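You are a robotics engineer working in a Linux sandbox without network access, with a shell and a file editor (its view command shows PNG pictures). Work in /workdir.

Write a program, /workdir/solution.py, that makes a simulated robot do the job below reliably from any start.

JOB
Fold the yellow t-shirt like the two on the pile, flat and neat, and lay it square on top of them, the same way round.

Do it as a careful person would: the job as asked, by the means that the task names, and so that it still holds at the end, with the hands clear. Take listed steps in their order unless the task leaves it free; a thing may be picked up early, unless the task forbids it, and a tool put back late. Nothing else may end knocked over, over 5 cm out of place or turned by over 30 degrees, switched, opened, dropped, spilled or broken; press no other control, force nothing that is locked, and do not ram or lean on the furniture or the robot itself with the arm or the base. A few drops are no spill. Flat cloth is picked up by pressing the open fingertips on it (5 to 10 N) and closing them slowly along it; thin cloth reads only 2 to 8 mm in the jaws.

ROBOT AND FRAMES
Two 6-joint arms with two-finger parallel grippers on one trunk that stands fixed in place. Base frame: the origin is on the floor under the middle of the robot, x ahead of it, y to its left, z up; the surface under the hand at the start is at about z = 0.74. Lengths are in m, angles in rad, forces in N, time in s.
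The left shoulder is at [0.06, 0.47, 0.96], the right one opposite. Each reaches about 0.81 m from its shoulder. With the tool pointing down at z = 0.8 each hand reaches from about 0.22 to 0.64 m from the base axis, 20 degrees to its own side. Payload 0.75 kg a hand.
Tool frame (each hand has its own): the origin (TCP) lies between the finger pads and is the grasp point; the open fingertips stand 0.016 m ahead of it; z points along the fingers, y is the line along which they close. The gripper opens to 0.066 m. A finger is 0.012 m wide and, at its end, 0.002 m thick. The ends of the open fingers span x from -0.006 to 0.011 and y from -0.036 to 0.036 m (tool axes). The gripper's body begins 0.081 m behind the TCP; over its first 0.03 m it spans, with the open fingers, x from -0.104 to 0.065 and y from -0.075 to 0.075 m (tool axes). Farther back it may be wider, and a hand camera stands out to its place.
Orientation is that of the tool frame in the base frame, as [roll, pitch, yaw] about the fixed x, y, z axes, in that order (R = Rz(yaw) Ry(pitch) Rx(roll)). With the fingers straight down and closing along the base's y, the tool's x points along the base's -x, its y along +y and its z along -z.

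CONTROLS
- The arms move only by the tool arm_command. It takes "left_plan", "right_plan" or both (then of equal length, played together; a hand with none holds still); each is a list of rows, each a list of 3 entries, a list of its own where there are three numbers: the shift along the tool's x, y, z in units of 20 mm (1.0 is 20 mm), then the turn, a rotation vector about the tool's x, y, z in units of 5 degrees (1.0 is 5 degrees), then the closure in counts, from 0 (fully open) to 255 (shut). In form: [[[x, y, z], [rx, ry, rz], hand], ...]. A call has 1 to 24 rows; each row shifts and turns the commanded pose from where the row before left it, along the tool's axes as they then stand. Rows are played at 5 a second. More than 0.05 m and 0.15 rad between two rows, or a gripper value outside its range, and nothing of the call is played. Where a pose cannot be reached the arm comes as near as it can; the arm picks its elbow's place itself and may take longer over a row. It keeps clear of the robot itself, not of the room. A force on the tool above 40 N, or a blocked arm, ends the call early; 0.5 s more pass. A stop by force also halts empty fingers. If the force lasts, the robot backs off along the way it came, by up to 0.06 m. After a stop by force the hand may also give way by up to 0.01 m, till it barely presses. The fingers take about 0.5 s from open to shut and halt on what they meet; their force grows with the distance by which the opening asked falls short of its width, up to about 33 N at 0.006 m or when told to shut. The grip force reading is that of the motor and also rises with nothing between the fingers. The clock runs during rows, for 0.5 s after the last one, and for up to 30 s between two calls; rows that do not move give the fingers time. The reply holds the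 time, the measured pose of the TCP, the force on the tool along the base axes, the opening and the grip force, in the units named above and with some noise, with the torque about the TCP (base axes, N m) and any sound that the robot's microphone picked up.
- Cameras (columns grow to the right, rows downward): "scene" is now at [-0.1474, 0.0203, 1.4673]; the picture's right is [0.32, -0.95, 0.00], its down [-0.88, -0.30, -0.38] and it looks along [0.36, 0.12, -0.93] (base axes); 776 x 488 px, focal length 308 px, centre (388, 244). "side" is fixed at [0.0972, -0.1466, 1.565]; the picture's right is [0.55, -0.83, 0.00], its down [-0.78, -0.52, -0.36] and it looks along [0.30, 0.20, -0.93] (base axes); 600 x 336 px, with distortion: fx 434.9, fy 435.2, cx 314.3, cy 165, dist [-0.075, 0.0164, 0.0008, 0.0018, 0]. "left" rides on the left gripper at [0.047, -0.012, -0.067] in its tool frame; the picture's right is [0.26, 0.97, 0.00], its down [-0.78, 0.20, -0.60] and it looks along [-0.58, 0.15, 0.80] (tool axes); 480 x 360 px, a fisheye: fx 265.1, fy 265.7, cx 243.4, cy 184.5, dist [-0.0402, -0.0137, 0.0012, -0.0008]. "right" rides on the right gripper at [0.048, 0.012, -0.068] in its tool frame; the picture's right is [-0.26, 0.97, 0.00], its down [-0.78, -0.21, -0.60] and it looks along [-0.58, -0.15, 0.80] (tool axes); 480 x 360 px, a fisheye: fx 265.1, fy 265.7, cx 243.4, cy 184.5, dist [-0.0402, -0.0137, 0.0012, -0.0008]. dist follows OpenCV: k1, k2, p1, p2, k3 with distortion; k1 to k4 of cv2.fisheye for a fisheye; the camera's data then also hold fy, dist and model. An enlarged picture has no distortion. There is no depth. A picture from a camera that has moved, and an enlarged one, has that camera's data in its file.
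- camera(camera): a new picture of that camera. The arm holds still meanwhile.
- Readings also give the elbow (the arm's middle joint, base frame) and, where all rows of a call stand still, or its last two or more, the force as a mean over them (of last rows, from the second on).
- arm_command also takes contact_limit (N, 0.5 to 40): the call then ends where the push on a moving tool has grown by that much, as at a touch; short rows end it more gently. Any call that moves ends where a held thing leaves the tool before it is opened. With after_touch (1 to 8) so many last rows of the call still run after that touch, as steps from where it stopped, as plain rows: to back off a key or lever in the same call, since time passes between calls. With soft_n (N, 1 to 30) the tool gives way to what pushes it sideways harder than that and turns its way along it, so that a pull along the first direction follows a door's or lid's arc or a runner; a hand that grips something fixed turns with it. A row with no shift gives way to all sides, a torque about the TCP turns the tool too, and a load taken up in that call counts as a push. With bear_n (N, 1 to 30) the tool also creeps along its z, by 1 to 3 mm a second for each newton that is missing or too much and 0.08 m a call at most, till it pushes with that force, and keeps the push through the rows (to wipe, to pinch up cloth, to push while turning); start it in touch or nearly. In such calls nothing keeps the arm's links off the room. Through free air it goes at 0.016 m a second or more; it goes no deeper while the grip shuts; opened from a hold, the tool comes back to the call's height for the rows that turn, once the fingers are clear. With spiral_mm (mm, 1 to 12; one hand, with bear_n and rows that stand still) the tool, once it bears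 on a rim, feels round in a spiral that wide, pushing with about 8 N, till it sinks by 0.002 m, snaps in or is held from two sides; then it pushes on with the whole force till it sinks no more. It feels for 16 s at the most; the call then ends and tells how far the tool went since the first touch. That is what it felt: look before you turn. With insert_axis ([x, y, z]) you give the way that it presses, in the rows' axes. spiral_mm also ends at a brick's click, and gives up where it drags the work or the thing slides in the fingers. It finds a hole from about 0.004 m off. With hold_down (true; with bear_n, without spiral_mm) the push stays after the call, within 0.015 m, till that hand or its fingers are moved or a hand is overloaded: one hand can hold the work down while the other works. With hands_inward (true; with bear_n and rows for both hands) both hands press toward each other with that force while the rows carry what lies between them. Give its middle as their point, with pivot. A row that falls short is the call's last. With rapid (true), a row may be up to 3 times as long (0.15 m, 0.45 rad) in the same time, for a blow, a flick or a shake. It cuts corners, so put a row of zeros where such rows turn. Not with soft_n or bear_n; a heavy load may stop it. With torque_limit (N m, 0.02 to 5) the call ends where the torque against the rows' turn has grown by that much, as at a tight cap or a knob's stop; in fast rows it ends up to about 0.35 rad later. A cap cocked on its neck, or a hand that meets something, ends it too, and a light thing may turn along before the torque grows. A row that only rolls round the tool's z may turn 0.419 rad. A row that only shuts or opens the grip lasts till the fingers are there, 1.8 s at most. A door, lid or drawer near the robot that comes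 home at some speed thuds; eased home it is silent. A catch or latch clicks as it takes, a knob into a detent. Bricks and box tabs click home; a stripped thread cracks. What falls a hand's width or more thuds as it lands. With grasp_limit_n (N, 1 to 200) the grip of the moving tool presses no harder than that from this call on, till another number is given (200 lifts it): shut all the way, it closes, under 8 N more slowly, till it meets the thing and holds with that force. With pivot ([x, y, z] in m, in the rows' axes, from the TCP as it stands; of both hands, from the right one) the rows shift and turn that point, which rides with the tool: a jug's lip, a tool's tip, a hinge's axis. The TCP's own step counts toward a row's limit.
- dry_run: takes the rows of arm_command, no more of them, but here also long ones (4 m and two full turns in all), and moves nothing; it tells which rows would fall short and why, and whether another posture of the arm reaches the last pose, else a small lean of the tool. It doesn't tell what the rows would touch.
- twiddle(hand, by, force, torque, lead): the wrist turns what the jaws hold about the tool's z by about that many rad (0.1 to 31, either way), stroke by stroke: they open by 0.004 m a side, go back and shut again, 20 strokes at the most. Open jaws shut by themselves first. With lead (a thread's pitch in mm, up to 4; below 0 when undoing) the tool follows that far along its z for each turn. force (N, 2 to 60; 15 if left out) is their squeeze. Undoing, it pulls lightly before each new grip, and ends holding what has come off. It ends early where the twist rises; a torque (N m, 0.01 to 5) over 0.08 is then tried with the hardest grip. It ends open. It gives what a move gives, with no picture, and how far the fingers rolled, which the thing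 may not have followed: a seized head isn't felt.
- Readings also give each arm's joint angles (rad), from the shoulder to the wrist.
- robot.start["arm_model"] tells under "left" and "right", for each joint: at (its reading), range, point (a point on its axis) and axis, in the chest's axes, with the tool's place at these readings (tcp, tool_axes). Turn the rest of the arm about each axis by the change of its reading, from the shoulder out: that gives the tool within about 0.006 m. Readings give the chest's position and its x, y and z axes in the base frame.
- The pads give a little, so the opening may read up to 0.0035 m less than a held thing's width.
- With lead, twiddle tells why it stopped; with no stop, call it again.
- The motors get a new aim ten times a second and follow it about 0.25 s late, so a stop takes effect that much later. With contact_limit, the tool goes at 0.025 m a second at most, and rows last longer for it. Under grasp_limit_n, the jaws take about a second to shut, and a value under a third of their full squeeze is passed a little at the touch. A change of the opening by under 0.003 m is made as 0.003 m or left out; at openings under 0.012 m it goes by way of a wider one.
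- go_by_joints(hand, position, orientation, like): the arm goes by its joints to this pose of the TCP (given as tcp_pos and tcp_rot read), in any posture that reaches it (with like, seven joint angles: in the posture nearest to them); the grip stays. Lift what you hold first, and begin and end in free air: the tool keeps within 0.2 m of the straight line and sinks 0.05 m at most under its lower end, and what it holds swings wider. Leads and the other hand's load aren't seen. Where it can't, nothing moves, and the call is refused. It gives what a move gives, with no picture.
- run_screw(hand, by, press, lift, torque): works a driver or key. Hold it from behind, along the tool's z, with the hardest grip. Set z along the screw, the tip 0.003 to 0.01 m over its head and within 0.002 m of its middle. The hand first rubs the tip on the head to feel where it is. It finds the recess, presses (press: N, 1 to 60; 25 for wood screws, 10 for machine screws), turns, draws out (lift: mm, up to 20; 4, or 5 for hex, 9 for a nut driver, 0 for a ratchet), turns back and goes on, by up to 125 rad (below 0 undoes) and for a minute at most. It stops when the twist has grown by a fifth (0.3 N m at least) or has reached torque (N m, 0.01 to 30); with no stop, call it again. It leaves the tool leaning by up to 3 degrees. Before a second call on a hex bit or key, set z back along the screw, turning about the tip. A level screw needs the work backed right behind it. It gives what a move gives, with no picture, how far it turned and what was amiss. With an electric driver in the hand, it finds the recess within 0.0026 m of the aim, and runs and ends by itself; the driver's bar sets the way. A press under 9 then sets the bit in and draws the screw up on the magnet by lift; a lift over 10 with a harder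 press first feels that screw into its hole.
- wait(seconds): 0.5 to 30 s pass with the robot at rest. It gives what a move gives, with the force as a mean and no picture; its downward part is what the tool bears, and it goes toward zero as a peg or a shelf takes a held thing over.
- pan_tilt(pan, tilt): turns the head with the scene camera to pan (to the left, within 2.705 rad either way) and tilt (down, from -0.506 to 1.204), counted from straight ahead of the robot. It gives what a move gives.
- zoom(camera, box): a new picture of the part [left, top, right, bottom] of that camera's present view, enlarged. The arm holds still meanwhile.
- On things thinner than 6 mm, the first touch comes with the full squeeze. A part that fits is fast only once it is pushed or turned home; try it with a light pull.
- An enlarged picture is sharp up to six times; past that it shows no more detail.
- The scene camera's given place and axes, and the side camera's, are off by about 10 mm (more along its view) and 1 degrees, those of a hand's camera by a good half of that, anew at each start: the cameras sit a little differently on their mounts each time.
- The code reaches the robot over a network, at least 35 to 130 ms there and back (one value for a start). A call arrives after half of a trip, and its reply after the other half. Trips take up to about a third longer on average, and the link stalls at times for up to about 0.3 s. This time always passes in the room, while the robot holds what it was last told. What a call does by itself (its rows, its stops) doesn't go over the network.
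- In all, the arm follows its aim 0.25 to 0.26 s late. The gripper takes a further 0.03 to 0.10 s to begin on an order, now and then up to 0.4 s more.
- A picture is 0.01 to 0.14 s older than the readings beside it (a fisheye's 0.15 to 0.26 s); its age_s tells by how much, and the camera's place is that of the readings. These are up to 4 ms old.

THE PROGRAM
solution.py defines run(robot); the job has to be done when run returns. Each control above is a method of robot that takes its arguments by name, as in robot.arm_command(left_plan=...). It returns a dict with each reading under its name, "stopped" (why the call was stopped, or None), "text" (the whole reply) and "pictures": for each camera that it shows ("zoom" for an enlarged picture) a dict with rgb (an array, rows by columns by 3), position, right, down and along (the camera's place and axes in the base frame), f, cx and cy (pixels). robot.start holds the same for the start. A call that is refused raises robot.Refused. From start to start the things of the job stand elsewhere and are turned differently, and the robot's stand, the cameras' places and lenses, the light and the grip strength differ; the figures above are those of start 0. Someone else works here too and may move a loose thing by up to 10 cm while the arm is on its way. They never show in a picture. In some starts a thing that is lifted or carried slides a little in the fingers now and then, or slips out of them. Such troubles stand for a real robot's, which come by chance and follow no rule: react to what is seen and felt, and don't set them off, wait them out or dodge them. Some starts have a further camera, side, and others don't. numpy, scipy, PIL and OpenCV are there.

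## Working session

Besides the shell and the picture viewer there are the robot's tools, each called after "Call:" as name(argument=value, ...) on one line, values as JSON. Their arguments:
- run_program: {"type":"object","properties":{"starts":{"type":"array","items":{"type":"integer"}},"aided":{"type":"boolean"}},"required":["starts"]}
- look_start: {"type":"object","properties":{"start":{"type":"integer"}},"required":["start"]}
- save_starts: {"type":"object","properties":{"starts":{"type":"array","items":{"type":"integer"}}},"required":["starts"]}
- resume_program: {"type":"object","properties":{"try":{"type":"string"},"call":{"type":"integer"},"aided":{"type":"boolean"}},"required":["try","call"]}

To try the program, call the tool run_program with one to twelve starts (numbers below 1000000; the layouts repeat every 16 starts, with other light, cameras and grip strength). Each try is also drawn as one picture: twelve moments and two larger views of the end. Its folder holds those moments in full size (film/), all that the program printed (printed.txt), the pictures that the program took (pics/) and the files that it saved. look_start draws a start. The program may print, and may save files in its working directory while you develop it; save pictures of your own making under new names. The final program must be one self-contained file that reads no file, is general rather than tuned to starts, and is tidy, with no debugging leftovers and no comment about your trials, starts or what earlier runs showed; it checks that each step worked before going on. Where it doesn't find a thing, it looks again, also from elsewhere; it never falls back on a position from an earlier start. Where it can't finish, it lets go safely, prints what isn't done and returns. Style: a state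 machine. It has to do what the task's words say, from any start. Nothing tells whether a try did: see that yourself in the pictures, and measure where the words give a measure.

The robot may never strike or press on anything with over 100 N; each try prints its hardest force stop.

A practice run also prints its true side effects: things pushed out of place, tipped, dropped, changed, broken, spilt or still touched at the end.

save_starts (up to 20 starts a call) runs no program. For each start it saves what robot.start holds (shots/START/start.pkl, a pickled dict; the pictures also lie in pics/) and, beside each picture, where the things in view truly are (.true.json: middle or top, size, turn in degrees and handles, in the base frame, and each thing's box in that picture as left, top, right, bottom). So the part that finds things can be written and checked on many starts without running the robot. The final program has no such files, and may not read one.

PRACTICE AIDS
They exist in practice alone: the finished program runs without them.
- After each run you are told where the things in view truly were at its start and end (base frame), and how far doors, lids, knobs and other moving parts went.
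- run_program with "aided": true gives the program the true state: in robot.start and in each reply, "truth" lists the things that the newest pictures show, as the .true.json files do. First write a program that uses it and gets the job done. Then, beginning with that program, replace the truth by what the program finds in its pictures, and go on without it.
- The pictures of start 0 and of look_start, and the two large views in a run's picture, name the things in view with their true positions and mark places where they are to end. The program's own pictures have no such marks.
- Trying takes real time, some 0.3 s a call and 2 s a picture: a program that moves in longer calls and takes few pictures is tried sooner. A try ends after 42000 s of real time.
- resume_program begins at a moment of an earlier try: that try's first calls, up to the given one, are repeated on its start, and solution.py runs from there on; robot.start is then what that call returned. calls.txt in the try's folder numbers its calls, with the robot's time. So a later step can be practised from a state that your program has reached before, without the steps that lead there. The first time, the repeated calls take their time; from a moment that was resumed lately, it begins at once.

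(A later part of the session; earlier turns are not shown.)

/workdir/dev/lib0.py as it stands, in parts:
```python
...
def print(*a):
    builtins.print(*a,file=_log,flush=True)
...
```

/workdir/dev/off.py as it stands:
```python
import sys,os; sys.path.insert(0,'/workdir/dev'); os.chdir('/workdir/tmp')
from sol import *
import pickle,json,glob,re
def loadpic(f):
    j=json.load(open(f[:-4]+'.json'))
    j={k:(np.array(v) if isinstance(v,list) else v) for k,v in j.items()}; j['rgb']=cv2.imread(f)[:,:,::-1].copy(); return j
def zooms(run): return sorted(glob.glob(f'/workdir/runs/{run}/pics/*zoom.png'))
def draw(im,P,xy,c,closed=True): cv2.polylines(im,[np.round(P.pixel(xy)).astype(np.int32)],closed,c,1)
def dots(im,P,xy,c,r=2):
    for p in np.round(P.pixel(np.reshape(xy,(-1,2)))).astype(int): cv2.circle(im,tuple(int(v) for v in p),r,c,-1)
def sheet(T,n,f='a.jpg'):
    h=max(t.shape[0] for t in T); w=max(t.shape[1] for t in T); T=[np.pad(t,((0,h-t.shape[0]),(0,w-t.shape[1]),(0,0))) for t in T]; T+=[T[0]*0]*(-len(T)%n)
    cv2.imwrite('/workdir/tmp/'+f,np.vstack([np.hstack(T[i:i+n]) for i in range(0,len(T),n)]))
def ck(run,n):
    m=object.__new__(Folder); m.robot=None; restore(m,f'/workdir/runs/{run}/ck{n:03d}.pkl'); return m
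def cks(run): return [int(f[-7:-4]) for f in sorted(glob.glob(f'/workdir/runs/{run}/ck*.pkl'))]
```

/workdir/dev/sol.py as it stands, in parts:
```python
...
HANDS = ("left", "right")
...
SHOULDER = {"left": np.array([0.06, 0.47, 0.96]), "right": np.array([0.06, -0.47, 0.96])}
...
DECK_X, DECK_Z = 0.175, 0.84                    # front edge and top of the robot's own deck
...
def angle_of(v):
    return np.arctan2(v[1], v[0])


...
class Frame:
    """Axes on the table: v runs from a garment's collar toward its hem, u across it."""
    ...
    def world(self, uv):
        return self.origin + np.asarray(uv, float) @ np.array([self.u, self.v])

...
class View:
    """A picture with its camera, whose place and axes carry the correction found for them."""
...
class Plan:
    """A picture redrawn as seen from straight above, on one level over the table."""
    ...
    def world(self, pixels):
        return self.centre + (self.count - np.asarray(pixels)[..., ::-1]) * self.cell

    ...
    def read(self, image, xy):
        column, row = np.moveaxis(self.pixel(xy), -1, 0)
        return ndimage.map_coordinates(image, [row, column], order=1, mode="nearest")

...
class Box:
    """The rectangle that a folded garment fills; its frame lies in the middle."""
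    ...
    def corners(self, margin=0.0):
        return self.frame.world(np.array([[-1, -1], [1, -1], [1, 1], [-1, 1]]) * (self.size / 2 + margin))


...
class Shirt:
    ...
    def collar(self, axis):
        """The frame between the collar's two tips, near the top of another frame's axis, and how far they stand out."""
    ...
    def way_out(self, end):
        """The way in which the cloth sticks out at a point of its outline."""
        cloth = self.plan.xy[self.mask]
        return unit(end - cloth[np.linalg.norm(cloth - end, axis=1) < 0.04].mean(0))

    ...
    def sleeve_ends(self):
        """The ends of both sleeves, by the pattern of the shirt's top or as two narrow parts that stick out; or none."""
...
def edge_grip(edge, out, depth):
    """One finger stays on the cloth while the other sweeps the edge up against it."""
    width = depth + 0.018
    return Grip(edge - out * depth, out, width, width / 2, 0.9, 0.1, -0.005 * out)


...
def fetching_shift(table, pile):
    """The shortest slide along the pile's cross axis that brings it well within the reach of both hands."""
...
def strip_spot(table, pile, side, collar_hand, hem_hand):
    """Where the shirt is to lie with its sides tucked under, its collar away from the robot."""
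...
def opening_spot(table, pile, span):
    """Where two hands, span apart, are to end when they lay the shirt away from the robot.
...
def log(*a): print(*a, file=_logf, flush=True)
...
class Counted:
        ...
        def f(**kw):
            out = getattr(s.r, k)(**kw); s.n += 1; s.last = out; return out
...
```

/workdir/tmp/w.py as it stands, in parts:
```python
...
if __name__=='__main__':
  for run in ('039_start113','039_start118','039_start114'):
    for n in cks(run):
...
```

```bash
cd /workdir/dev; cat > creases.py <<'EOF'
import glob,re,sys
for r in sys.argv[1:]:
  for d in sorted(glob.glob(f'/workdir/runs/{r}_*')):
    L=open(d+'/log.txt').read()
    i=L.find('STATE hang_by_crease')
    if i<0: continue
    j=L.find('STATE stretch_crease',i); k=L.find('   edge',j)
    if j<0 or k<0: continue
    seg=L[i:j]; moves=[l for l in seg.splitlines() if l.startswith('  . ')]
    after=[l for l in L[j:].splitlines() if l.startswith('  . ')][0]
    o=re.findall(r'o=([\d.]+)',after); first=re.findall(r'o=([\d.]+)',moves[2]) if len(moves)>2 else ''
    F=re.findall(r'F\[ *(-?\d+) +(-?\d+) +(-?\d+)\]',moves[1]); z=re.findall(r'(0\.7\d*) *\] lag',moves[1])
    e=[re.findall(r'-?\d+',l) for l in L[k:].splitlines()[:2]]
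    pin=re.findall(r'fingers \[[^\]]*?(-0\.\d+) *\]',seg)
    w=re.findall(r'strip \[([\d.]+)',L[j:])[0]; pr=re.findall(r'strip collar.*?\[ *(-?[\d.]+).*print \[ *(-?[\d.]+)',L[j:])
    print(d.split('/')[-1].replace('start',''),'first',first,'held',o,'z',z,'Fz',[f[2] for f in F],'R' if 'RETRY' in seg else '','w',w,'held side',e[0][0],e[0][4],e[0][-1],'far',e[1][0],e[1][4],e[1][-1],pr[:1])
EOF
python3 creases.py 026 032 038 039 042
```

```text
026_60 first ['3.5', '0.0'] held ['3.5', '2.2'] z ['0.746', '0.746'] Fz ['9', '9'] R w 0.17 held side 79 84 88 far 67 85 67 [('0.017', '0.006')]
026_64 first ['3.2', '3.2'] held ['3.2', '3.2'] z ['0.742', '0.741'] Fz ['7', '6']  w 0.166 held side 78 84 78 far 76 84 80 [('0.007', '-0.014')]
026_66 first ['4.1', '3.2'] held ['4.1', '3.2'] z ['0.743', '0.749'] Fz ['6', '10']  w 0.159 held side 75 79 81 far 72 79 77 [('0.015', '-0.005')]
026_67 first ['4.4', '3.2'] held ['4.4', '3.2'] z ['0.746', '0.748'] Fz ['9', '12']  w 0.156 held side 65 72 77 far 66 72 76 [('-0.007', '-0.008')]
026_69 first ['3.5', '3.3'] held ['3.5', '3.3'] z ['0.745', '0.745'] Fz ['9', '9']  w 0.166 held side 75 79 84 far 74 81 83 [('0.016', '0.002')]
026_70 first ['3.4', '3.1'] held ['3.4', '3.1'] z ['0.745', '0.745'] Fz ['10', '9']  w 0.159 held side 68 71 81 far 64 74 82 [('0.003', '-0.005')]
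026_72 first ['3.1', '3.1'] held ['3.1', '3.1'] z ['0.746', '0.748'] Fz ['8', '10']  w 0.163 held side 74 78 82 far 75 73 79 [('0.', '0.009')]
026_73 first ['3.7', '3.7'] held ['3.5', '3.7'] z ['0.749', '0.746'] Fz ['10', '8']  w 0.155 held side 68 74 79 far 64 71 78 [('0.009', '0.003')]
026_75 first ['3.7', '5.0'] held ['3.7', '4.8'] z ['0.745', '0.747'] Fz ['9', '11']  w 0.156 held side 76 78 76 far 79 75 77 [('0.002', '0.001')]
026_79 first ['3.9', '3.2'] held ['3.9', '3.2'] z ['0.746', '0.747'] Fz ['8', '9']  w 0.164 held side 77 81 81 far 74 78 83 [('0.003', '-0.007')]
032_68 first ['3.8', '3.6'] held ['3.8', '3.6'] z ['0.748', '0.746'] Fz ['10', '9']  w 0.141 held side 60 66 71 far 57 62 70 [('0.008', '-0.004')]
032_77 first ['3.9', '3.0'] held ['3.9', '3.0'] z ['0.743', '0.743'] Fz ['8', '8']  w 0.144 held side 64 66 73 far 59 68 73 [('-0.01', '-0.014')]
032_80 first ['33.2', '24.1'] held ['5.0', '2.2'] z ['0.744', '0.747'] Fz ['12', '13']  w 0.145 held side 66 65 73 far 69 72 71 [('-0.', '-0.007')]
032_81 first ['0.0', '3.4'] held ['1.7', '3.4'] z ['0.742', '0.747'] Fz ['6', '9'] R w 0.151 held side 58 65 81 far 66 68 76 [('-0.022', '-0.022')]
032_82 first ['3.9', '2.3'] held ['3.9', '2.3'] z ['0.743', '0.749'] Fz ['7', '9']  w 0.143 held side 64 69 72 far 66 73 68 [('-0.003', '-0.012')]
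032_83 first ['4.2', '3.5'] held ['4.2', '3.5'] z ['0.746', '0.748'] Fz ['11', '11']  w 0.141 held side 57 65 71 far 57 66 70 [('-0.003', '-0.005')]
032_85 first ['3.4', '3.7'] held ['3.4', '3.7'] z ['0.744', '0.745'] Fz ['8', '9']  w 0.151 held side 66 66 77 far 72 77 74 [('-0.009', '-0.006')]
032_87 first ['4.8', '3.6'] held ['4.8', '3.6'] z ['0.745', '0.744'] Fz ['7', '8']  w 0.159 held side 79 80 75 far 67 63 64 [('0.049', '0.001')]
032_89 first ['3.5', '3.5'] held ['3.5', '3.5'] z ['0.749', '0.745'] Fz ['11', '9']  w 0.14 held side 59 66 70 far 61 65 71 [('0.006', '-0.005')]
032_91 first ['4.1', '3.1'] held ['4.1', '3.1'] z ['0.745', '0.747'] Fz ['9', '11']  w 0.147 held side 69 72 70 far 64 72 72 [('0.02', '-0.007')]
032_92 first ['4.6', '4.6'] held ['4.6', '4.6'] z ['0.746', '0.745'] Fz ['10', '9']  w 0.146 held side 71 68 73 far 65 70 73 [('0.017', '0.002')]
032_94 first ['6.2', '2.9'] held ['6.2', '2.9'] z ['0.748', '0.748'] Fz ['7', '9']  w 0.151 held side 55 72 77 far 74 72 76 [('-0.009', '-0.013')]
038_101 first ['2.7', '3.4'] held ['2.7', '3.4'] z ['0.745', '0.746'] Fz ['10', '9']  w 0.149 held side 73 71 74 far 58 70 72 [('0.011', '-0.009')]
038_103 first ['4.0', '3.8'] held ['3.8', '4.0'] z ['0.745', '0.743'] Fz ['10', '6']  w 0.174 held side 76 78 88 far 82 84 88 [('0.017', '0.007')]
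038_105 first ['4.6', '2.9'] held ['4.6', '2.9'] z ['0.749', '0.745'] Fz ['11', '10']  w 0.161 held side 78 80 81 far 76 80 80 [('0.015', '-0.004')]
038_107 first ['3.6', '3.2'] held ['3.6', '3.2'] z ['0.745', '0.747'] Fz ['8', '10']  w 0.15 held side 72 70 75 far 70 72 74 [('-0.003', '-0.01')]
038_108 first ['4.7', '1.8'] held ['4.7', '1.8'] z ['0.746', '0.745'] Fz ['10', '7']  w 0.166 held side 76 80 82 far 59 80 79 [('0.021', '0.002')]
038_109 first ['3.0', '3.5'] held ['3.0', '3.5'] z ['0.742', '0.743'] Fz ['7', '8']  w 0.154 held side 75 76 77 far 75 75 75 [('-0.013', '-0.01')]
038_110 first ['4.6', '3.5'] held ['4.6', '3.5'] z ['0.747', '0.747'] Fz ['9', '10']  w 0.155 held side 72 72 79 far 66 71 79 [('0.014', '-0.002')]
038_96 first ['4.0', '3.4'] held ['4.0', '3.2'] z ['0.742', '0.74'] Fz ['6', '7']  w 0.162 held side 80 77 82 far 76 81 81 [('0.016', '-0.003')]
038_97 first ['2.1', '3.9'] held ['2.1', '3.9'] z ['0.748', '0.746'] Fz ['9', '10']  w 0.149 held side 74 71 76 far 69 70 75 [('-0.016', '-0.006')]
038_98 first ['3.2', '3.2'] held ['3.2', '3.2'] z ['0.744', '0.75'] Fz ['6', '10']  w 0.162 held side 79 81 82 far 73 80 77 [('0.02', '0.')]
038_99 first ['3.8', '3.3'] held ['3.8', '3.3'] z ['0.746', '0.748'] Fz ['9', '12']  w 0.157 held side 68 74 80 far 68 75 81 [('-0.004', '-0.006')]
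039_111 first ['3.4', '3.1'] held ['3.4', '3.1'] z ['0.745', '0.748'] Fz ['8', '6']  w 0.167 held side 78 83 83 far 70 82 81 [('0.026', '0.004')]
039_113 first ['4.2', '3.4'] held ['3.4', '4.0'] z ['0.747', '0.741'] Fz ['10', '6']  w 0.175 held side 76 82 83 far 86 82 100 [('-0.001', '-0.013')]
039_114 first ['3.8', '4.3'] held ['3.8', '4.3'] z ['0.744', '0.749'] Fz ['7', '11']  w 0.174 held side 82 88 79 far 83 86 84 [('0.016', '-0.002')]
039_115 first ['2.9', '4.1'] held ['2.9', '4.1'] z ['0.746', '0.748'] Fz ['10', '10']  w 0.162 held side 73 78 82 far 66 68 82 [('0.011', '0.003')]
039_116 first ['4.0', '3.6'] held ['4.0', '3.6'] z ['0.748', '0.748'] Fz ['10', '13']  w 0.154 held side 78 75 77 far 68 77 74 [('0.014', '-0.006')]
039_117 first ['3.6', '4.5'] held ['3.6', '4.6'] z ['0.745', '0.746'] Fz ['8', '10']  w 0.155 held side 78 74 76 far 73 77 76 [('0.008', '-0.001')]
039_118 first ['4.3', '3.0'] held ['4.3', '3.0'] z ['0.746', '0.746'] Fz ['10', '8']  w 0.165 held side 80 83 81 far 74 77 84 [('0.018', '0.006')]
039_119 first ['3.1', '3.5'] held ['3.5', '3.1'] z ['0.745', '0.745'] Fz ['10', '8']  w 0.159 held side 69 73 82 far 67 76 76 [('-0.001', '0.004')]
039_120 first ['4.3', '2.2'] held ['4.3', '2.2'] z ['0.747', '0.748'] Fz ['10', '10']  w 0.151 held side 69 73 76 far 74 71 77 [('0.002', '-0.001')]
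039_121 first ['4.0', '2.9'] held ['4.0', '2.9'] z ['0.749', '0.746'] Fz ['10', '8']  w 0.154 held side 70 71 76 far 67 74 78 [('0.003', '0.001')]
042_123 first ['4.3', '3.8'] held ['4.2', '3.8'] z ['0.744', '0.747'] Fz ['6', '10']  w 0.159 held side 80 77 78 far 75 79 76 [('0.019', '-0.001')]
042_124 first ['4.1', '1.9'] held ['4.1', '1.9'] z ['0.745', '0.746'] Fz ['7', '8']  w 0.177 held side 87 82 89 far 85 87 46 [('0.018', '0.005')]
042_125 first ['3.4', '4.0'] held ['3.4', '4.0'] z ['0.742', '0.743'] Fz ['7', '7']  w 0.162 held side 80 79 82 far 74 76 82 [('-0.004', '-0.008')]
042_126 first ['4.5', '2.9'] held ['4.5', '2.9'] z ['0.747', '0.747'] Fz ['8', '9']  w 0.152 held side 75 75 75 far 71 77 74 [('0.017', '-0.003')]
042_127 first ['3.6', '3.2'] held ['3.6', '3.2'] z ['0.745', '0.748'] Fz ['7', '8']  w 0.178 held side 82 86 88 far 74 86 89 [('0.019', '0.')]
042_128 first ['3.5', '3.1'] held ['3.5', '3.1'] z ['0.742', '0.741'] Fz ['6', '6']  w 0.164 held side 83 82 78 far 77 82 79 [('0.016', '-0.006')]
042_129 first ['0.0', '3.1'] held ['1.7', '3.1'] z ['0.747', '0.745'] Fz ['8', '11'] R w 0.154 held side 69 65 79 far 71 74 77 [('-0.027', '-0.029')]
042_130 first ['3.3', '3.0'] held ['3.3', '3.0'] z ['0.745', '0.749'] Fz ['4', '9']  w 0.168 held side 83 82 84 far 81 83 84 [('0.019', '-0.006')]
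042_131 first ['3.1', '3.1'] held ['3.1', '3.1'] z ['0.746', '0.748'] Fz ['8', '11']  w 0.172 held side 81 85 86 far 76 80 87 [('0.023', '0.007')]
042_134 first ['2.9', '4.8'] held ['2.9', '4.8'] z ['0.746', '0.746'] Fz ['8', '9']  w 0.166 held side 81 83 82 far 76 83 80 [('0.022', '0.012')]
```

View /workdir/runs/042_start124/film/06_81s.png

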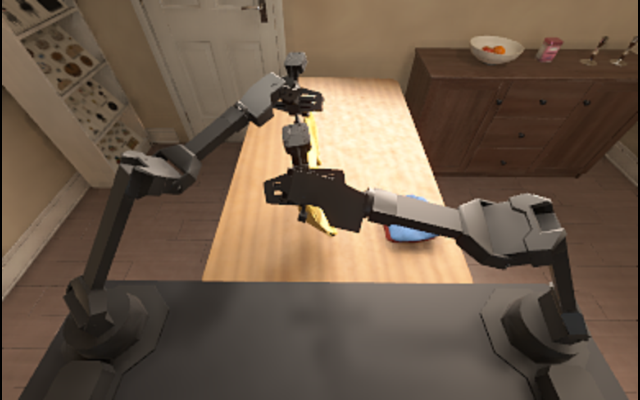

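```bash
cd /workdir; sed -n '/STATE assess call=26/,/STATE assess call=41/p' runs/042_start136/log.txt | grep -v "pile ends" | cut -c1-250; cd dev; python3 - <<'EOF'
from off import *
T=[]
for run,n in (('042_start136',30),('042_start135',31),('042_start136',45),('038_start101',30),('039_start113',30)):
    try: m=ck(run,n)
    except Exception as e: print(run,e,cks(run)); continue
    s=m.shirt; im=np.ascontiguousarray(s.plan.rgb[:,:,::-1]); 
    for e in s.sleeve_ends():
        g=edge_grip(e,s.way_out(e),.022); p=g.meet+g.lead*g.across
        dots(im,s.plan,[p-g.across*g.width/2,p+g.across*g.width/2],(0,0,255),3)
    T.append(cv2.resize(im,(600,600)))
T.append(cv2.resize(cv2.imread(glob.glob('/workdir/runs/042_start136/v03*')[0]),(600,376)))
sheet(T,3)
EOF
```

```text
STATE assess call=26 t=35.2 real=534
  . t=38.9 real=542 n=15 l:[0.238 0.499 1.01 ] lag[-2 -1  0] F[3 1 0] o=32.4 r:[ 0.238 -0.5    1.002] lag[-2  0 -8] F[ 0 -1 -5] o=32.0
   truth look [[0.342, 0.359, 0.742], [0.319, 0.065, 0.742], [0.513, -0.006, 0.753], [0.518, 0.372, 0.741]] [0.645, 0.178, 0.742] open 0.78 top 0.771 corners [[0.319, 0.065], [0.555, 0.0], [0.545, 0.37], [0.342, 0.359]]
   hem 0.97 area 0.093 print True frame [0.704 0.181] [-0.999  0.047]
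   collar 0.0039 at [0.003 0.06 ] [-0.999  0.047]
STATE choose_opening call=30 t=38.9 real=547
   upper 0.57
STATE hang_by_sleeves call=30 t=38.9 real=547
   upper 0.57
   pinch left meet [0.365 0.32 ] place [0.371 0.339] cost 0.11 fingers [ 0.254 -0.179 -0.951] y [ 0.309  0.946 -0.095] right meet [0.555 0.033] place [0.567 0.018] cost 0.60 fingers [ 0.5    0.519 -0.693] y [-0.671  0.738  0.07 ]
  . t=44.3 real=558 n=16 l:[0.373 0.337 0.791] lag[ 3 -2  6] F[2 1 5] o=40.6 r:[0.566 0.014 0.783] lag[-1 -4 -2] F[-8 -7  4] o=40.2
  . t=45.7 real=579 n=3 l:[0.371 0.337 0.744] lag[ 2 -3  4] F[1 1 2] o=40.6 r:[0.572 0.022 0.754] lag[ 5  2 14] F[-9 -8 12] o=40.2
  . t=48.2 real=663 n=9 l:[0.363 0.321 0.766] lag[-1 -1 -4] F[ 2 -1 -7] o=2.0 r:[0.558 0.034 0.756] lag[  3  -2 -14] F[12 13 -7] o=2.3
STATE spread call=34 t=48.2 real=663
   spot [0.53 0.18] [1. 0.]
  . t=49.8 real=717 n=3 l:[0.36  0.322 0.867] lag[-3  1 -3] F[ 0  0 -6] o=2.0 r:[0.552 0.035 0.847] lag[ -3  -1 -23] F[ 1  2 -6] o=2.3
  . t=52.2 real=778 n=9 l:[0.277 0.353 1.077] lag[-3 -1 -3] F[-1  0 -6] o=2.0 r:[0.278 0.006 1.08 ] lag[-2  0  0] F[ -7 -12  -7] o=2.3
  . t=53.0 real=795 n=1 l:[0.279 0.369 1.079] lag[-1  0 -1] F[ 3 -1 -3] o=2.0 r:[ 0.28  -0.007  1.073] lag[ 0  2 -7] F[ 8 15  6] o=2.3
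  . t=53.8 real=811 n=1 l:[0.279 0.375 1.08 ] lag[-1  0  0] F[ 4 -2 -2] o=2.0 r:[ 0.279 -0.012  1.073] lag[-1  3 -7] F[ 9 16  5] o=2.3
   span 0.3867755521979962 0.39
STATE lay_open call=39 t=53.8 real=814
  . t=57.9 real=906 n=16 l:[0.491 0.376 0.753] lag[-4  1 -7] F[11  0 -6] o=2.0 r:[ 0.494 -0.017  0.751] lag[-1 -2 -9] F[16 14 -4] o=2.3
  . t=59.7 real=958 n=6 l:[0.488 0.397 0.83 ] lag[ -7  -3 -10] F[ 0  0 -7] o=21.8 r:[ 0.492 -0.041  0.821] lag[ -3  -1 -19] F[ 2  2 -6] o=22.2
STATE assess call=41 t=59.7 real=958
038_start101 [Errno 2] No such file or directory: '/workdir/runs/038_start101/ck030.pkl' [0, 10, 14, 18, 26, 28, 32, 36, 41, 44, 48, 51, 55, 59, 69, 72, 78]
```

View /workdir/tmp/a.jpg

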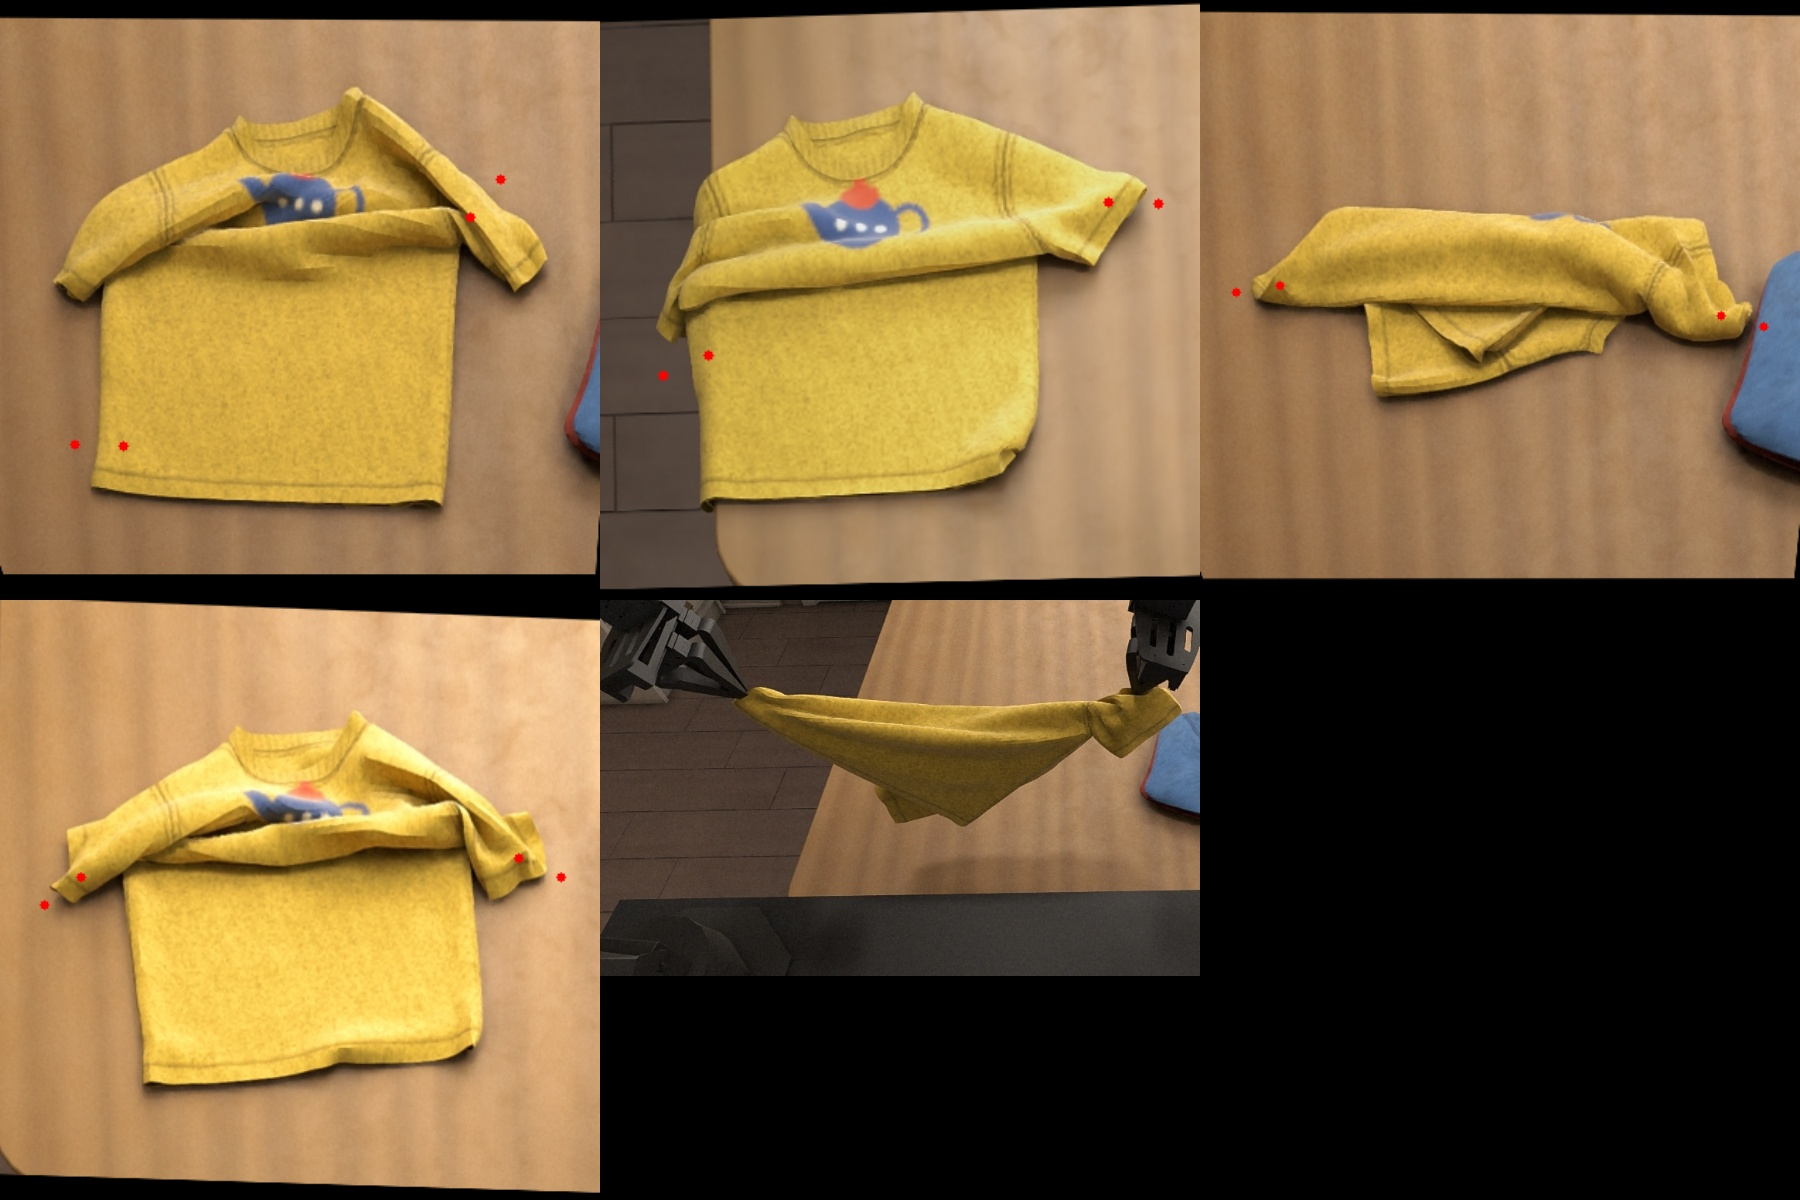

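```bash
cd /workdir/dev; cat layouts.py; cat mock.py; ls ../tmp | head -50
```

```text
from off import *
L={}
for n in range(16):
    t=json.load(open(glob.glob(f'/workdir/shots/{n}/pics/*scene*.true.json')[0]))['things']
    b=[x for x in t if 'blue' in x['name']][0]; y=[x for x in t if 'yellow' in x['name']][0]
    if os.path.exists(f'../runs/005_start{n}/data.pkl'): v=View(pickle.load(open(f'../runs/005_start{n}/data.pkl','rb'))['wide'])
    elif n in (4,6,9): v=View(loadpic(zooms({4:'013_start20',6:'018_start22',9:'018_start25'}[n])[0]))
    else: v=View(loadpic(glob.glob(f'/workdir/shots/{n}/pics/*scene.png')[0]))
    table=find_table(Plan(v,[.5,0],.65,.004,0)); p=find_pile(v,[.5,0],.65,.003); heap=Shirt(Plan(v,[.45,0],.5,.002)).outline
    d=np.array(b['centre'][:2])-p.frame.origin
    L[n]=(table+d,p.outline+d,heap+d)
pickle.dump(L,open('layouts.pkl','wb'))
T=[]
for n,(t,p,h) in L.items():
    im=np.full((260,300,3),255,np.uint8); px=lambda xy:np.round(np.stack([150-xy[:,1]*230,250-xy[:,0]*230],1)).astype(np.int32)
    cv2.fillPoly(im,[px(t)],(150,190,220)); cv2.fillPoly(im,[px(p)],(200,120,60)); cv2.fillPoly(im,[px(h)],(0,210,240))
    cv2.fillPoly(im,[px(np.array([[0,-.6],[0,.6],[DECK_X,.6],[DECK_X,-.6]]))],(90,90,90))
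    for hand in HANDS:
        for r in (.6,.73,.815): cv2.circle(im,tuple(int(x) for x in px(SHOULDER[hand][None])[0]),int(r*230),(0,0,0),1)
    cv2.putText(im,str(n),(3,15),0,.6,(0,0,255),2); T.append(im)
sheet(T,6)
"""kinematic mock: checks row limits, reach and python errors; the shirt is a polygon set by state"""
import sys; sys.path.insert(0,'/workdir/dev')
from off import *
import sol
HALF=np.array([(.025,.004),(.046,0),(.056,.011),(.14,.048),(.215,.1),(.18,.165),(.145,.165),(.145,.385)]); FOLD=np.array([(.025,.009),(.046,0),(.056,.013),(.07,.03),(.075,.385)])
CORN=np.vstack([HALF[:-1],[(.085,.385)]]); MIRROR=int(os.environ.get('MIRROR',0))
def shape(a,b): return np.vstack([a,b[::-1]*[-1,1]])
UPS=np.array([(.025,.009),(.046,0),(.056,.013),(.13,.035),(.215,.04),(.19,.11),(.145,.11),(.145,.31)])
CAM=dict(position=np.array([-.119,0,1.493]),right=np.array([0,-1.,0]),down=np.array([-.7513,0,-.66]),along=np.array([.66,0,-.7513]),f=308.,cx=388.,cy=244.)
class Mock:
    class Refused(Exception): pass
    def __init__(s,n):
        s.table,s.pile,s.poly=pickle.load(open('layouts.pkl','rb'))[n]; s.h=.004; s.print=None; s.t=0
        s.p={h:np.array([.33,y,1.02]) for h,y in zip(HANDS,(.11,-.15))}; s.R={h:tool_rotation(0) for h in HANDS}; s.o={h:.066 for h in HANDS}; s.start=s.reply(); s.worst=1; s.gap=1; s.hit={}
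    def reply(s,**k):
        r=dict(stopped=None,text='',time_s=round(s.t,1),**k)
        for h in HANDS: r.update({h+'_tcp_pos':s.p[h].copy(),h+'_tcp_rot':s.R[h].as_euler('xyz'),h+'_opening':max(s.o[h],.003),h+'_ft_force':[0,0,0]})
        return r
    def pan_tilt(s,**k): return s.reply()
    def go_by_joints(s,**k): return s.reply()
    def wait(s,seconds): return s.reply()
    def arm_command(s,**k):
        plans={h:k[h+'_plan'] for h in HANDS if h+'_plan' in k}; n=len(list(plans.values())[0]); assert n<=24 and all(len(p)==n for p in plans.values()); s.t+=.2*n+.6; m=3 if k.get('rapid') else 1
        for i in range(n):
            for h,p in plans.items():
                d,w,g=p[i]; assert np.linalg.norm(d)*.02<=.05*m and np.linalg.norm(w)*np.radians(5)<=.15*m and 0<=g<=255,(d,w,g)
                s.p[h]=s.p[h]+s.R[h].apply(d)*.02; s.R[h]=s.R[h]*Rotation.from_rotvec(np.array(w)*np.radians(5)); s.o[h]=.066*(1-g/255)
                s.worst=min(s.worst,reach_margin(h,s.tip(h),s.R[h]))
                H=hand_points(s.tip(h),s.R[h]); box=Box(s.pile,[1,0]).corners()
                for name,d in(('deck',np.minimum(DECK_X-H[:,0],DECK_Z-H[:,2]).max()),('table',(TABLE_Z-H[:,2]).max()),('pile',np.minimum(depth_in(box,H),TABLE_Z+.045-H[:,2]).max())):
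                    if d>0: s.hit[name,s.state,h]=round(max(s.hit.get((name,s.state,h),0),d),3)
            s.gap=min(s.gap,hands_gap(*[(s.tip(h),s.R[h]) for h in HANDS]))
        return s.reply()
    def tip(s,h): return s.p[h]+s.R[h].apply(FINGERTIP)
    def render(s,c):
        c=dict(c,rgb=np.full((488,776,3),(70,50,45),np.uint8)); v=View(c)
        def fill(P,col): cv2.fillPoly(c['rgb'],[np.round(v.pixel(P)*16).astype(np.int32)],col,cv2.LINE_AA,4)
        fill([at(p,0) for p in s.table],(200,155,110)); fill([at(p,.03) for p in s.pile],(90,125,175)); B=Box(s.pile,[-1,0]).frame; fill([at(B.world([.04*np.cos(a),-.085+.04*np.sin(a)]),.03) for a in np.linspace(0,np.pi,9)],(70,100,150)); fill([at(p,s.h) for p in s.poly],(215,180,55))
        if s.print is not None: fill([at(s.print+.02*heading(a),s.h) for a in range(6)],(50,60,130))
        for h in HANDS:
            if s.o[h]<.001 and s.state=='survey': fill(s.tip(h)+s.R[h].apply([[0,0,0],[0,.04,-.07],[0,-.04,-.07]]),(40,40,40))
        return c
    def camera(s,camera): return s.reply(pictures={'scene':s.render(CAM)})
    def zoom(s,camera,box):
        k=min(776/(box[2]-box[0]),488/(box[3]-box[1])); return s.reply(pictures={'zoom':s.render(dict(CAM,f=308*k,cx=388+(388-(box[0]+box[2])/2)*k,cy=244+(244-(box[1]+box[3])/2)*k))})
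def play(n):
    r=Mock(n); r.state=None; seq=[]
    def ck(m,state):
        prev,new=r.state,state.__name__; r.state=m.state_name=new; seq.append(new); log('STATE',new,r.t)
        if new=='recover': raise KeyboardInterrupt
        if new=='tuck_sides': m.span=.35
        if prev=='lay_open':
            f=Frame(m.spot.world([0,.06]),-m.spot.v); H=HALF.copy(); H[-1,1]=.27
            r.poly=f.world(shape(H,H)); r.print=None if MIRROR else f.world([0,.08])
        if prev=='hang_by_hem': r.poly=m.spot.world(shape(HALF,HALF)); r.print=m.spot.world([0,.08])
        if prev=='stretch_crease': r.f=m.spot; r.poly=r.f.world(shape(FOLD,FOLD)); r.print=r.f.world([0,.08])
        if new=='fetch_pile': r.home=r.pile; r.pile=r.pile+fetching_shift(m.table,m.pile); print('  shift',fetching_shift(m.table,m.pile))
        if prev=='lay_on_pile': r.poly=r.pile; r.h=.05; r.print=r.pile.mean(0)
    push=Folder.push_pile
    def pushing(m,goal):
        push(m,goal)
        if r.state=='return_pile': r.pile=r.poly=r.home; r.print=r.pile.mean(0)
    Folder.push_pile=pushing
    sol.checkpoint=ck; c=Counted(r)
    try: Folder(c).run()
    except KeyboardInterrupt: pass
    Folder.push_pile=push
    print(n,f't={r.t:.0f} reach {r.worst:.4f} gap {r.gap:.3f}',' '.join(x[:6] for x in seq[5:]),r.hit, np.round(getattr(r,'f',Frame([0,0],[1,0])).origin,2),np.round(getattr(r,'f',Frame([0,0],[1,0])).v,2))
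if __name__=='__main__':
    sol.keep=lambda *a,**k:None
    for a in sys.argv[1:]:
        if '=' in a: k,v=a.split('='); setattr(sol,k,eval(v) if v[0] in 'TF0123456789.' else v)
        else: open('log.txt','a').write(f'=== {a}\n'); play(int(a))
a.jpg
a.png
b.jpg
c.jpg
cal.py
cal2.py
cnt
cv1.py
d.py
f1.py
f_026.py
h.py
hang.py
j.py
l.py
lay.py
layouts.pkl
limb.py
log.txt
m0.png
m1.png
m2.png
m2.py
m3.png
m_hem1.txt
m_hem2.txt
m_top2.txt
mont0.py
op.py
ov.py
over.pkl
sight.pkl
sk.py
t.py
t1.py
t10.py
t11.py
t12.py
t2.py
t3.py
t4.py
t5.py
t6.py
t7.py
t8.py
t9.py
t_cal.py
t_cal2.py
t_cal3.py
t_cal4.py
```

```bash
cd /workdir/dev; cat > spots.py <<'EOF'
from off import *
L=pickle.load(open('layouts.pkl','rb')); T=[]
HALF=np.array([(.025,.004),(.046,0),(.056,.011),(.14,.048),(.21,.1),(.2,.135),(.145,.13),(.145,.275)]); sh=np.vstack([HALF,HALF[::-1]*[-1,1]])
for n,(t,p,h) in L.items():
    S=380; im=np.full((400,480,3),255,np.uint8); px=lambda xy:np.round(np.stack([240-xy[:,1]*S,390-xy[:,0]*S],1)).astype(np.int32)
    cv2.fillPoly(im,[px(t)],(150,190,220)); cv2.fillPoly(im,[px(p)],(200,120,60)); cv2.fillPoly(im,[px(h)],(0,210,240))
    cv2.fillPoly(im,[px(np.array([[0,-.6],[0,.6],[DECK_X,.6],[DECK_X,-.6]]))],(90,90,90))
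    for hand in HANDS:
        for r in (.6,.73): cv2.circle(im,tuple(int(x) for x in px(SHOULDER[hand][None])[0]),int(r*S),(0,0,0),1)
    pile=Box(p,[-1,0]); o=opening_spot(t,pile,.39); f=Frame(o.world([0,.085]),-o.v)
    cv2.polylines(im,[px(f.world(sh))],True,(0,0,255),2)
    try:
        s,c=strip_spot(t,pile,1,'left','right'); cv2.polylines(im,[px(s.world([[-.08,0],[.08,0],[.08,.385],[-.08,.385]]))],True,(0,140,0),1)
        cv2.polylines(im,[px(pile.corners()+fetching_shift(t,pile))],True,(255,0,0),1)
    except StepFailed as e: print(n,e)
    cv2.putText(im,f'{n} {o.origin} {np.degrees(angle_of(o.v)):.0f}',(3,15),0,.6,(0,0,255),2); T.append(im)
sheet(T,4)
EOF
python3 spots.py
```

```text
10 the pile cannot be brought within the reach of both hands
```

View /workdir/tmp/a.jpg

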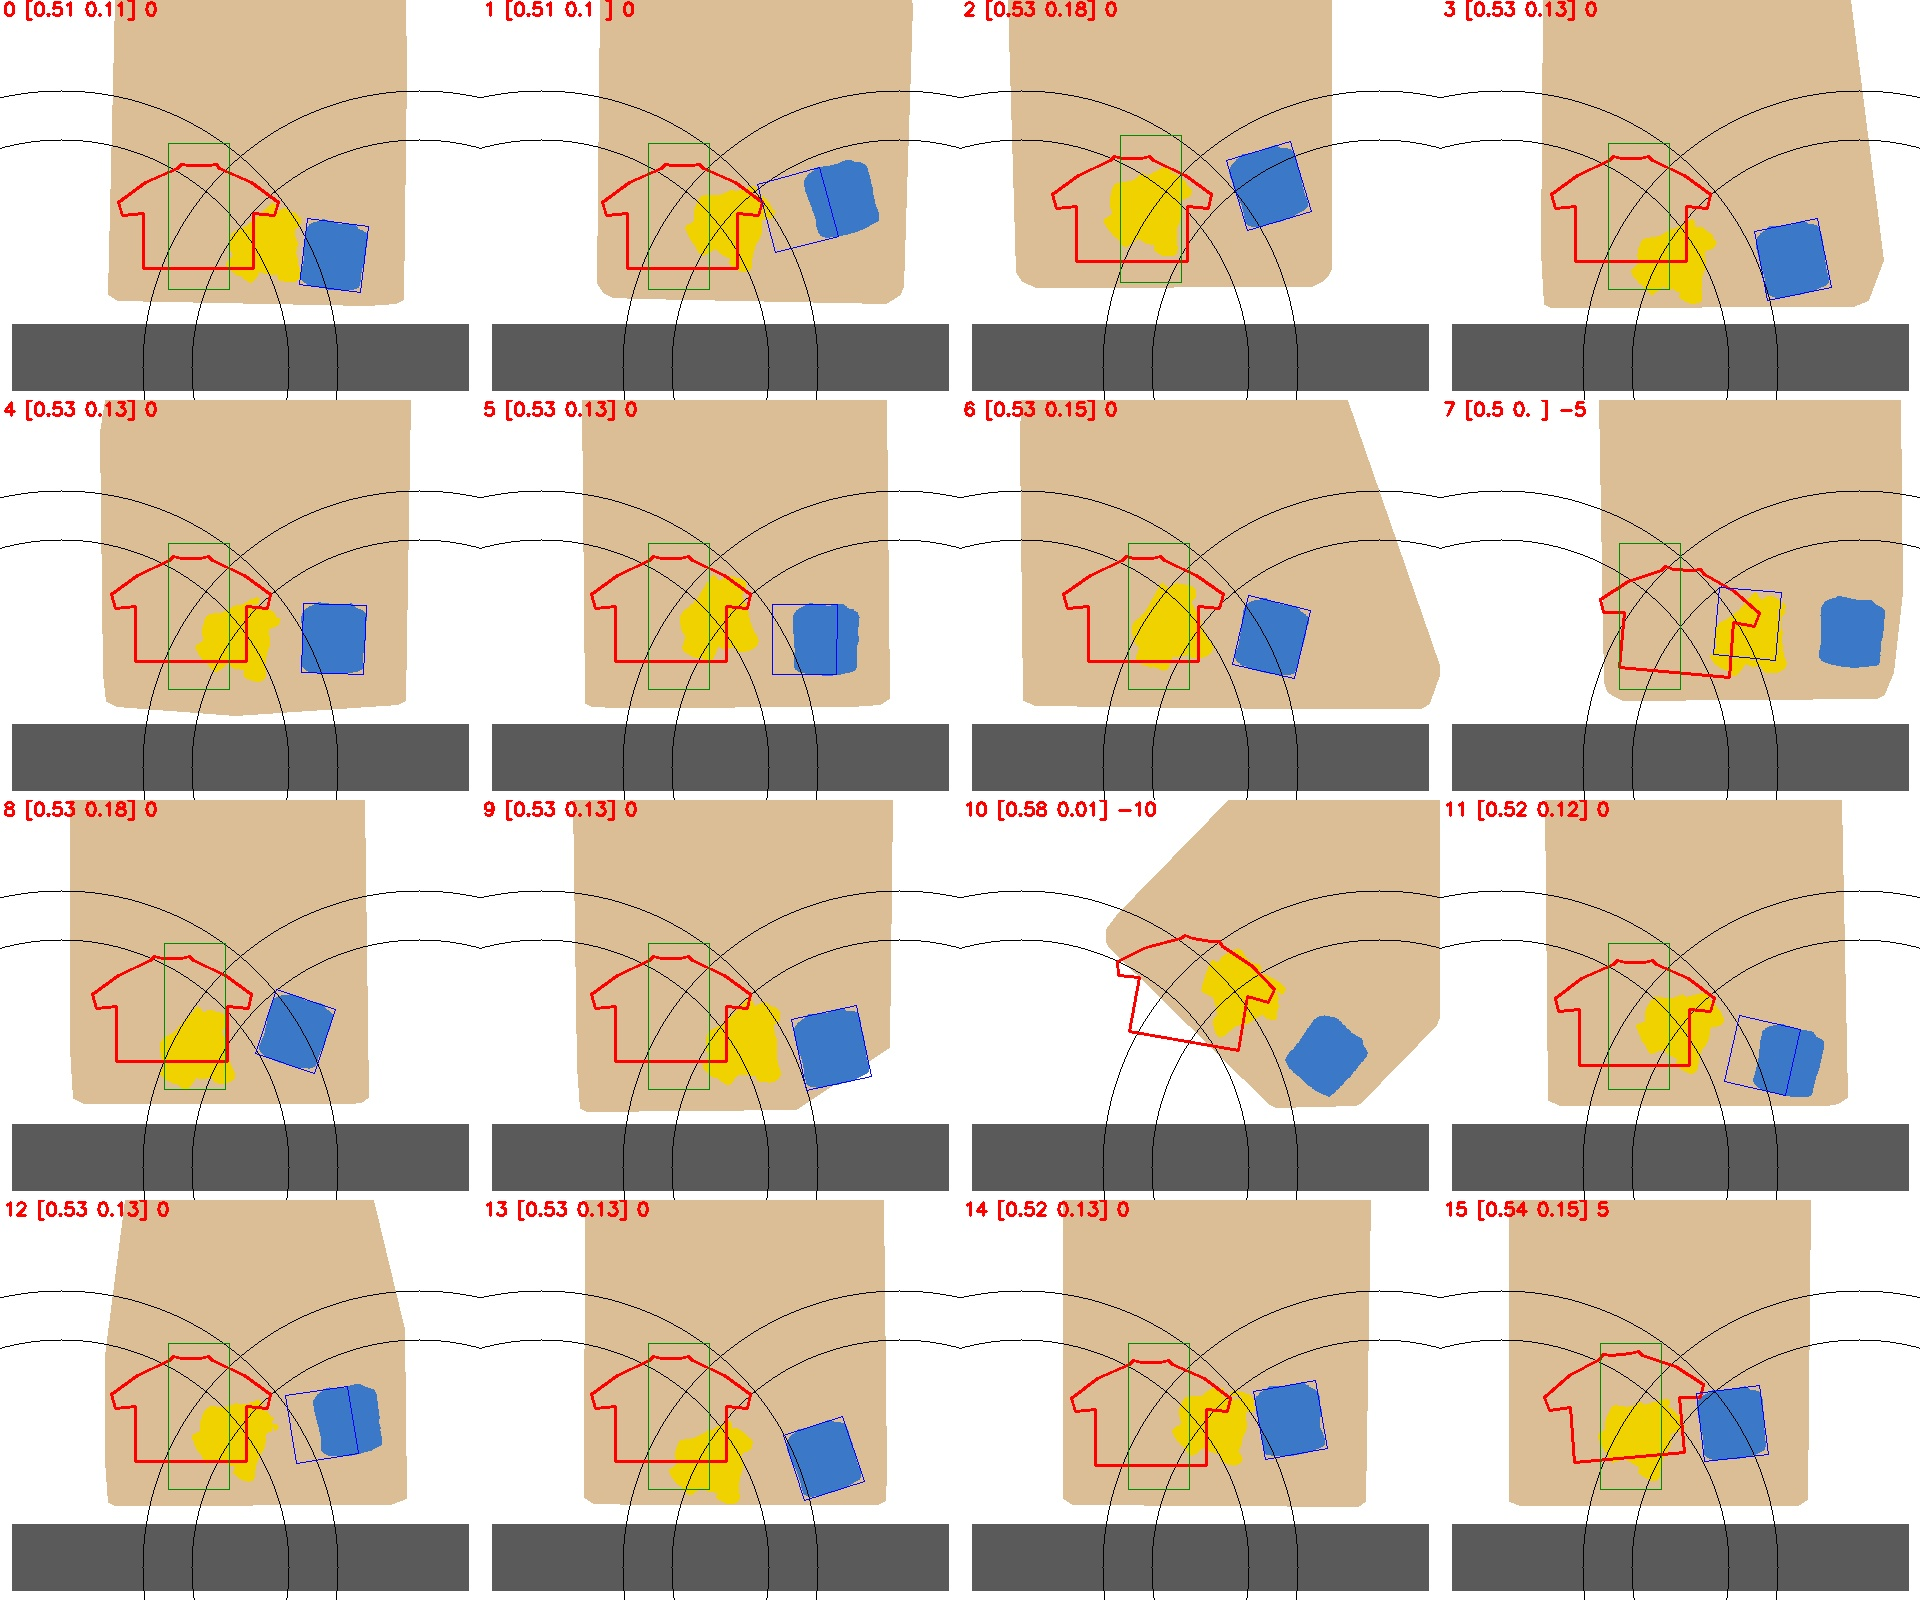

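```bash
cd /workdir/dev; python3 - <<'EOF'
from off import *
T=[]
for run in ['042_start135','039_start119','038_start103','042_start129','039_start113','042_start136']:
    m=ck(run,cks(run)[2]); print(run,np.round(m.table,2).tolist(), opening_spot(m.table,m.pile,.39).origin, re.findall(r'spot .*',open(f'../runs/{run}/log.txt').read())[:1])
    v=View(loadpic(zooms(run)[0]),m.correction); P=Plan(v,[.5,0],.65,.0025,0); im=np.ascontiguousarray(P.rgb[:,:,::-1]); draw(im,P,m.table,(0,0,255)); T.append(im)
sheet(T,3)
EOF
```

```text
042_start135 [[1.15, -0.6], [0.36, -0.61], [0.29, -0.61], [0.27, -0.6], [0.25, -0.56], [0.23, 0.13], [0.24, 0.18], [0.26, 0.19], [1.08, 0.56], [1.1, 0.57]] [0.51 0.07] ['spot [0.51 0.07] [0.996 0.087]']
039_start119 [[1.17, -0.59], [0.53, -0.6], [0.27, -0.59], [0.24, -0.55], [0.23, 0.08], [0.23, 0.16], [0.24, 0.17], [0.26, 0.2], [1.12, 0.21]] [0.51 0.  ] ['spot [ 0.53 -0.03] [1. 0.]']
038_start103 [[1.17, -0.59], [0.29, -0.59], [0.27, -0.59], [0.26, -0.57], [0.24, -0.54], [0.23, 0.13], [0.24, 0.17], [0.26, 0.19], [0.28, 0.19], [1.14, 0.21]] [ 0.5  -0.01] ['spot [ 0.53 -0.03] [1. 0.]']
042_start129 [[1.14, -0.47], [0.46, -0.47], [0.28, -0.47], [0.26, -0.46], [0.24, -0.43], [0.24, -0.41], [0.25, 0.27], [0.27, 0.3], [0.28, 0.31], [0.3, 0.32], [1.18, 0.32]] [0.51 0.09] ['spot [0.51 0.09] [1. 0.]']
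039_start113 [[1.14, -0.5], [0.28, -0.48], [0.25, -0.47], [0.23, -0.44], [0.25, 0.24], [0.25, 0.28], [0.26, 0.3], [0.29, 0.32], [1.17, 0.31]] [0.51 0.09] ['spot [0.53 0.06] [0.996 0.087]']
042_start136 [[1.13, -0.33], [0.37, -0.62], [0.31, -0.62], [0.24, -0.59], [0.23, -0.56], [0.21, 0.29], [0.21, 0.42], [0.22, 0.44], [0.27, 0.45], [1.14, 0.46]] [0.53 0.18] ['spot [0.53 0.18] [1. 0.]']
```

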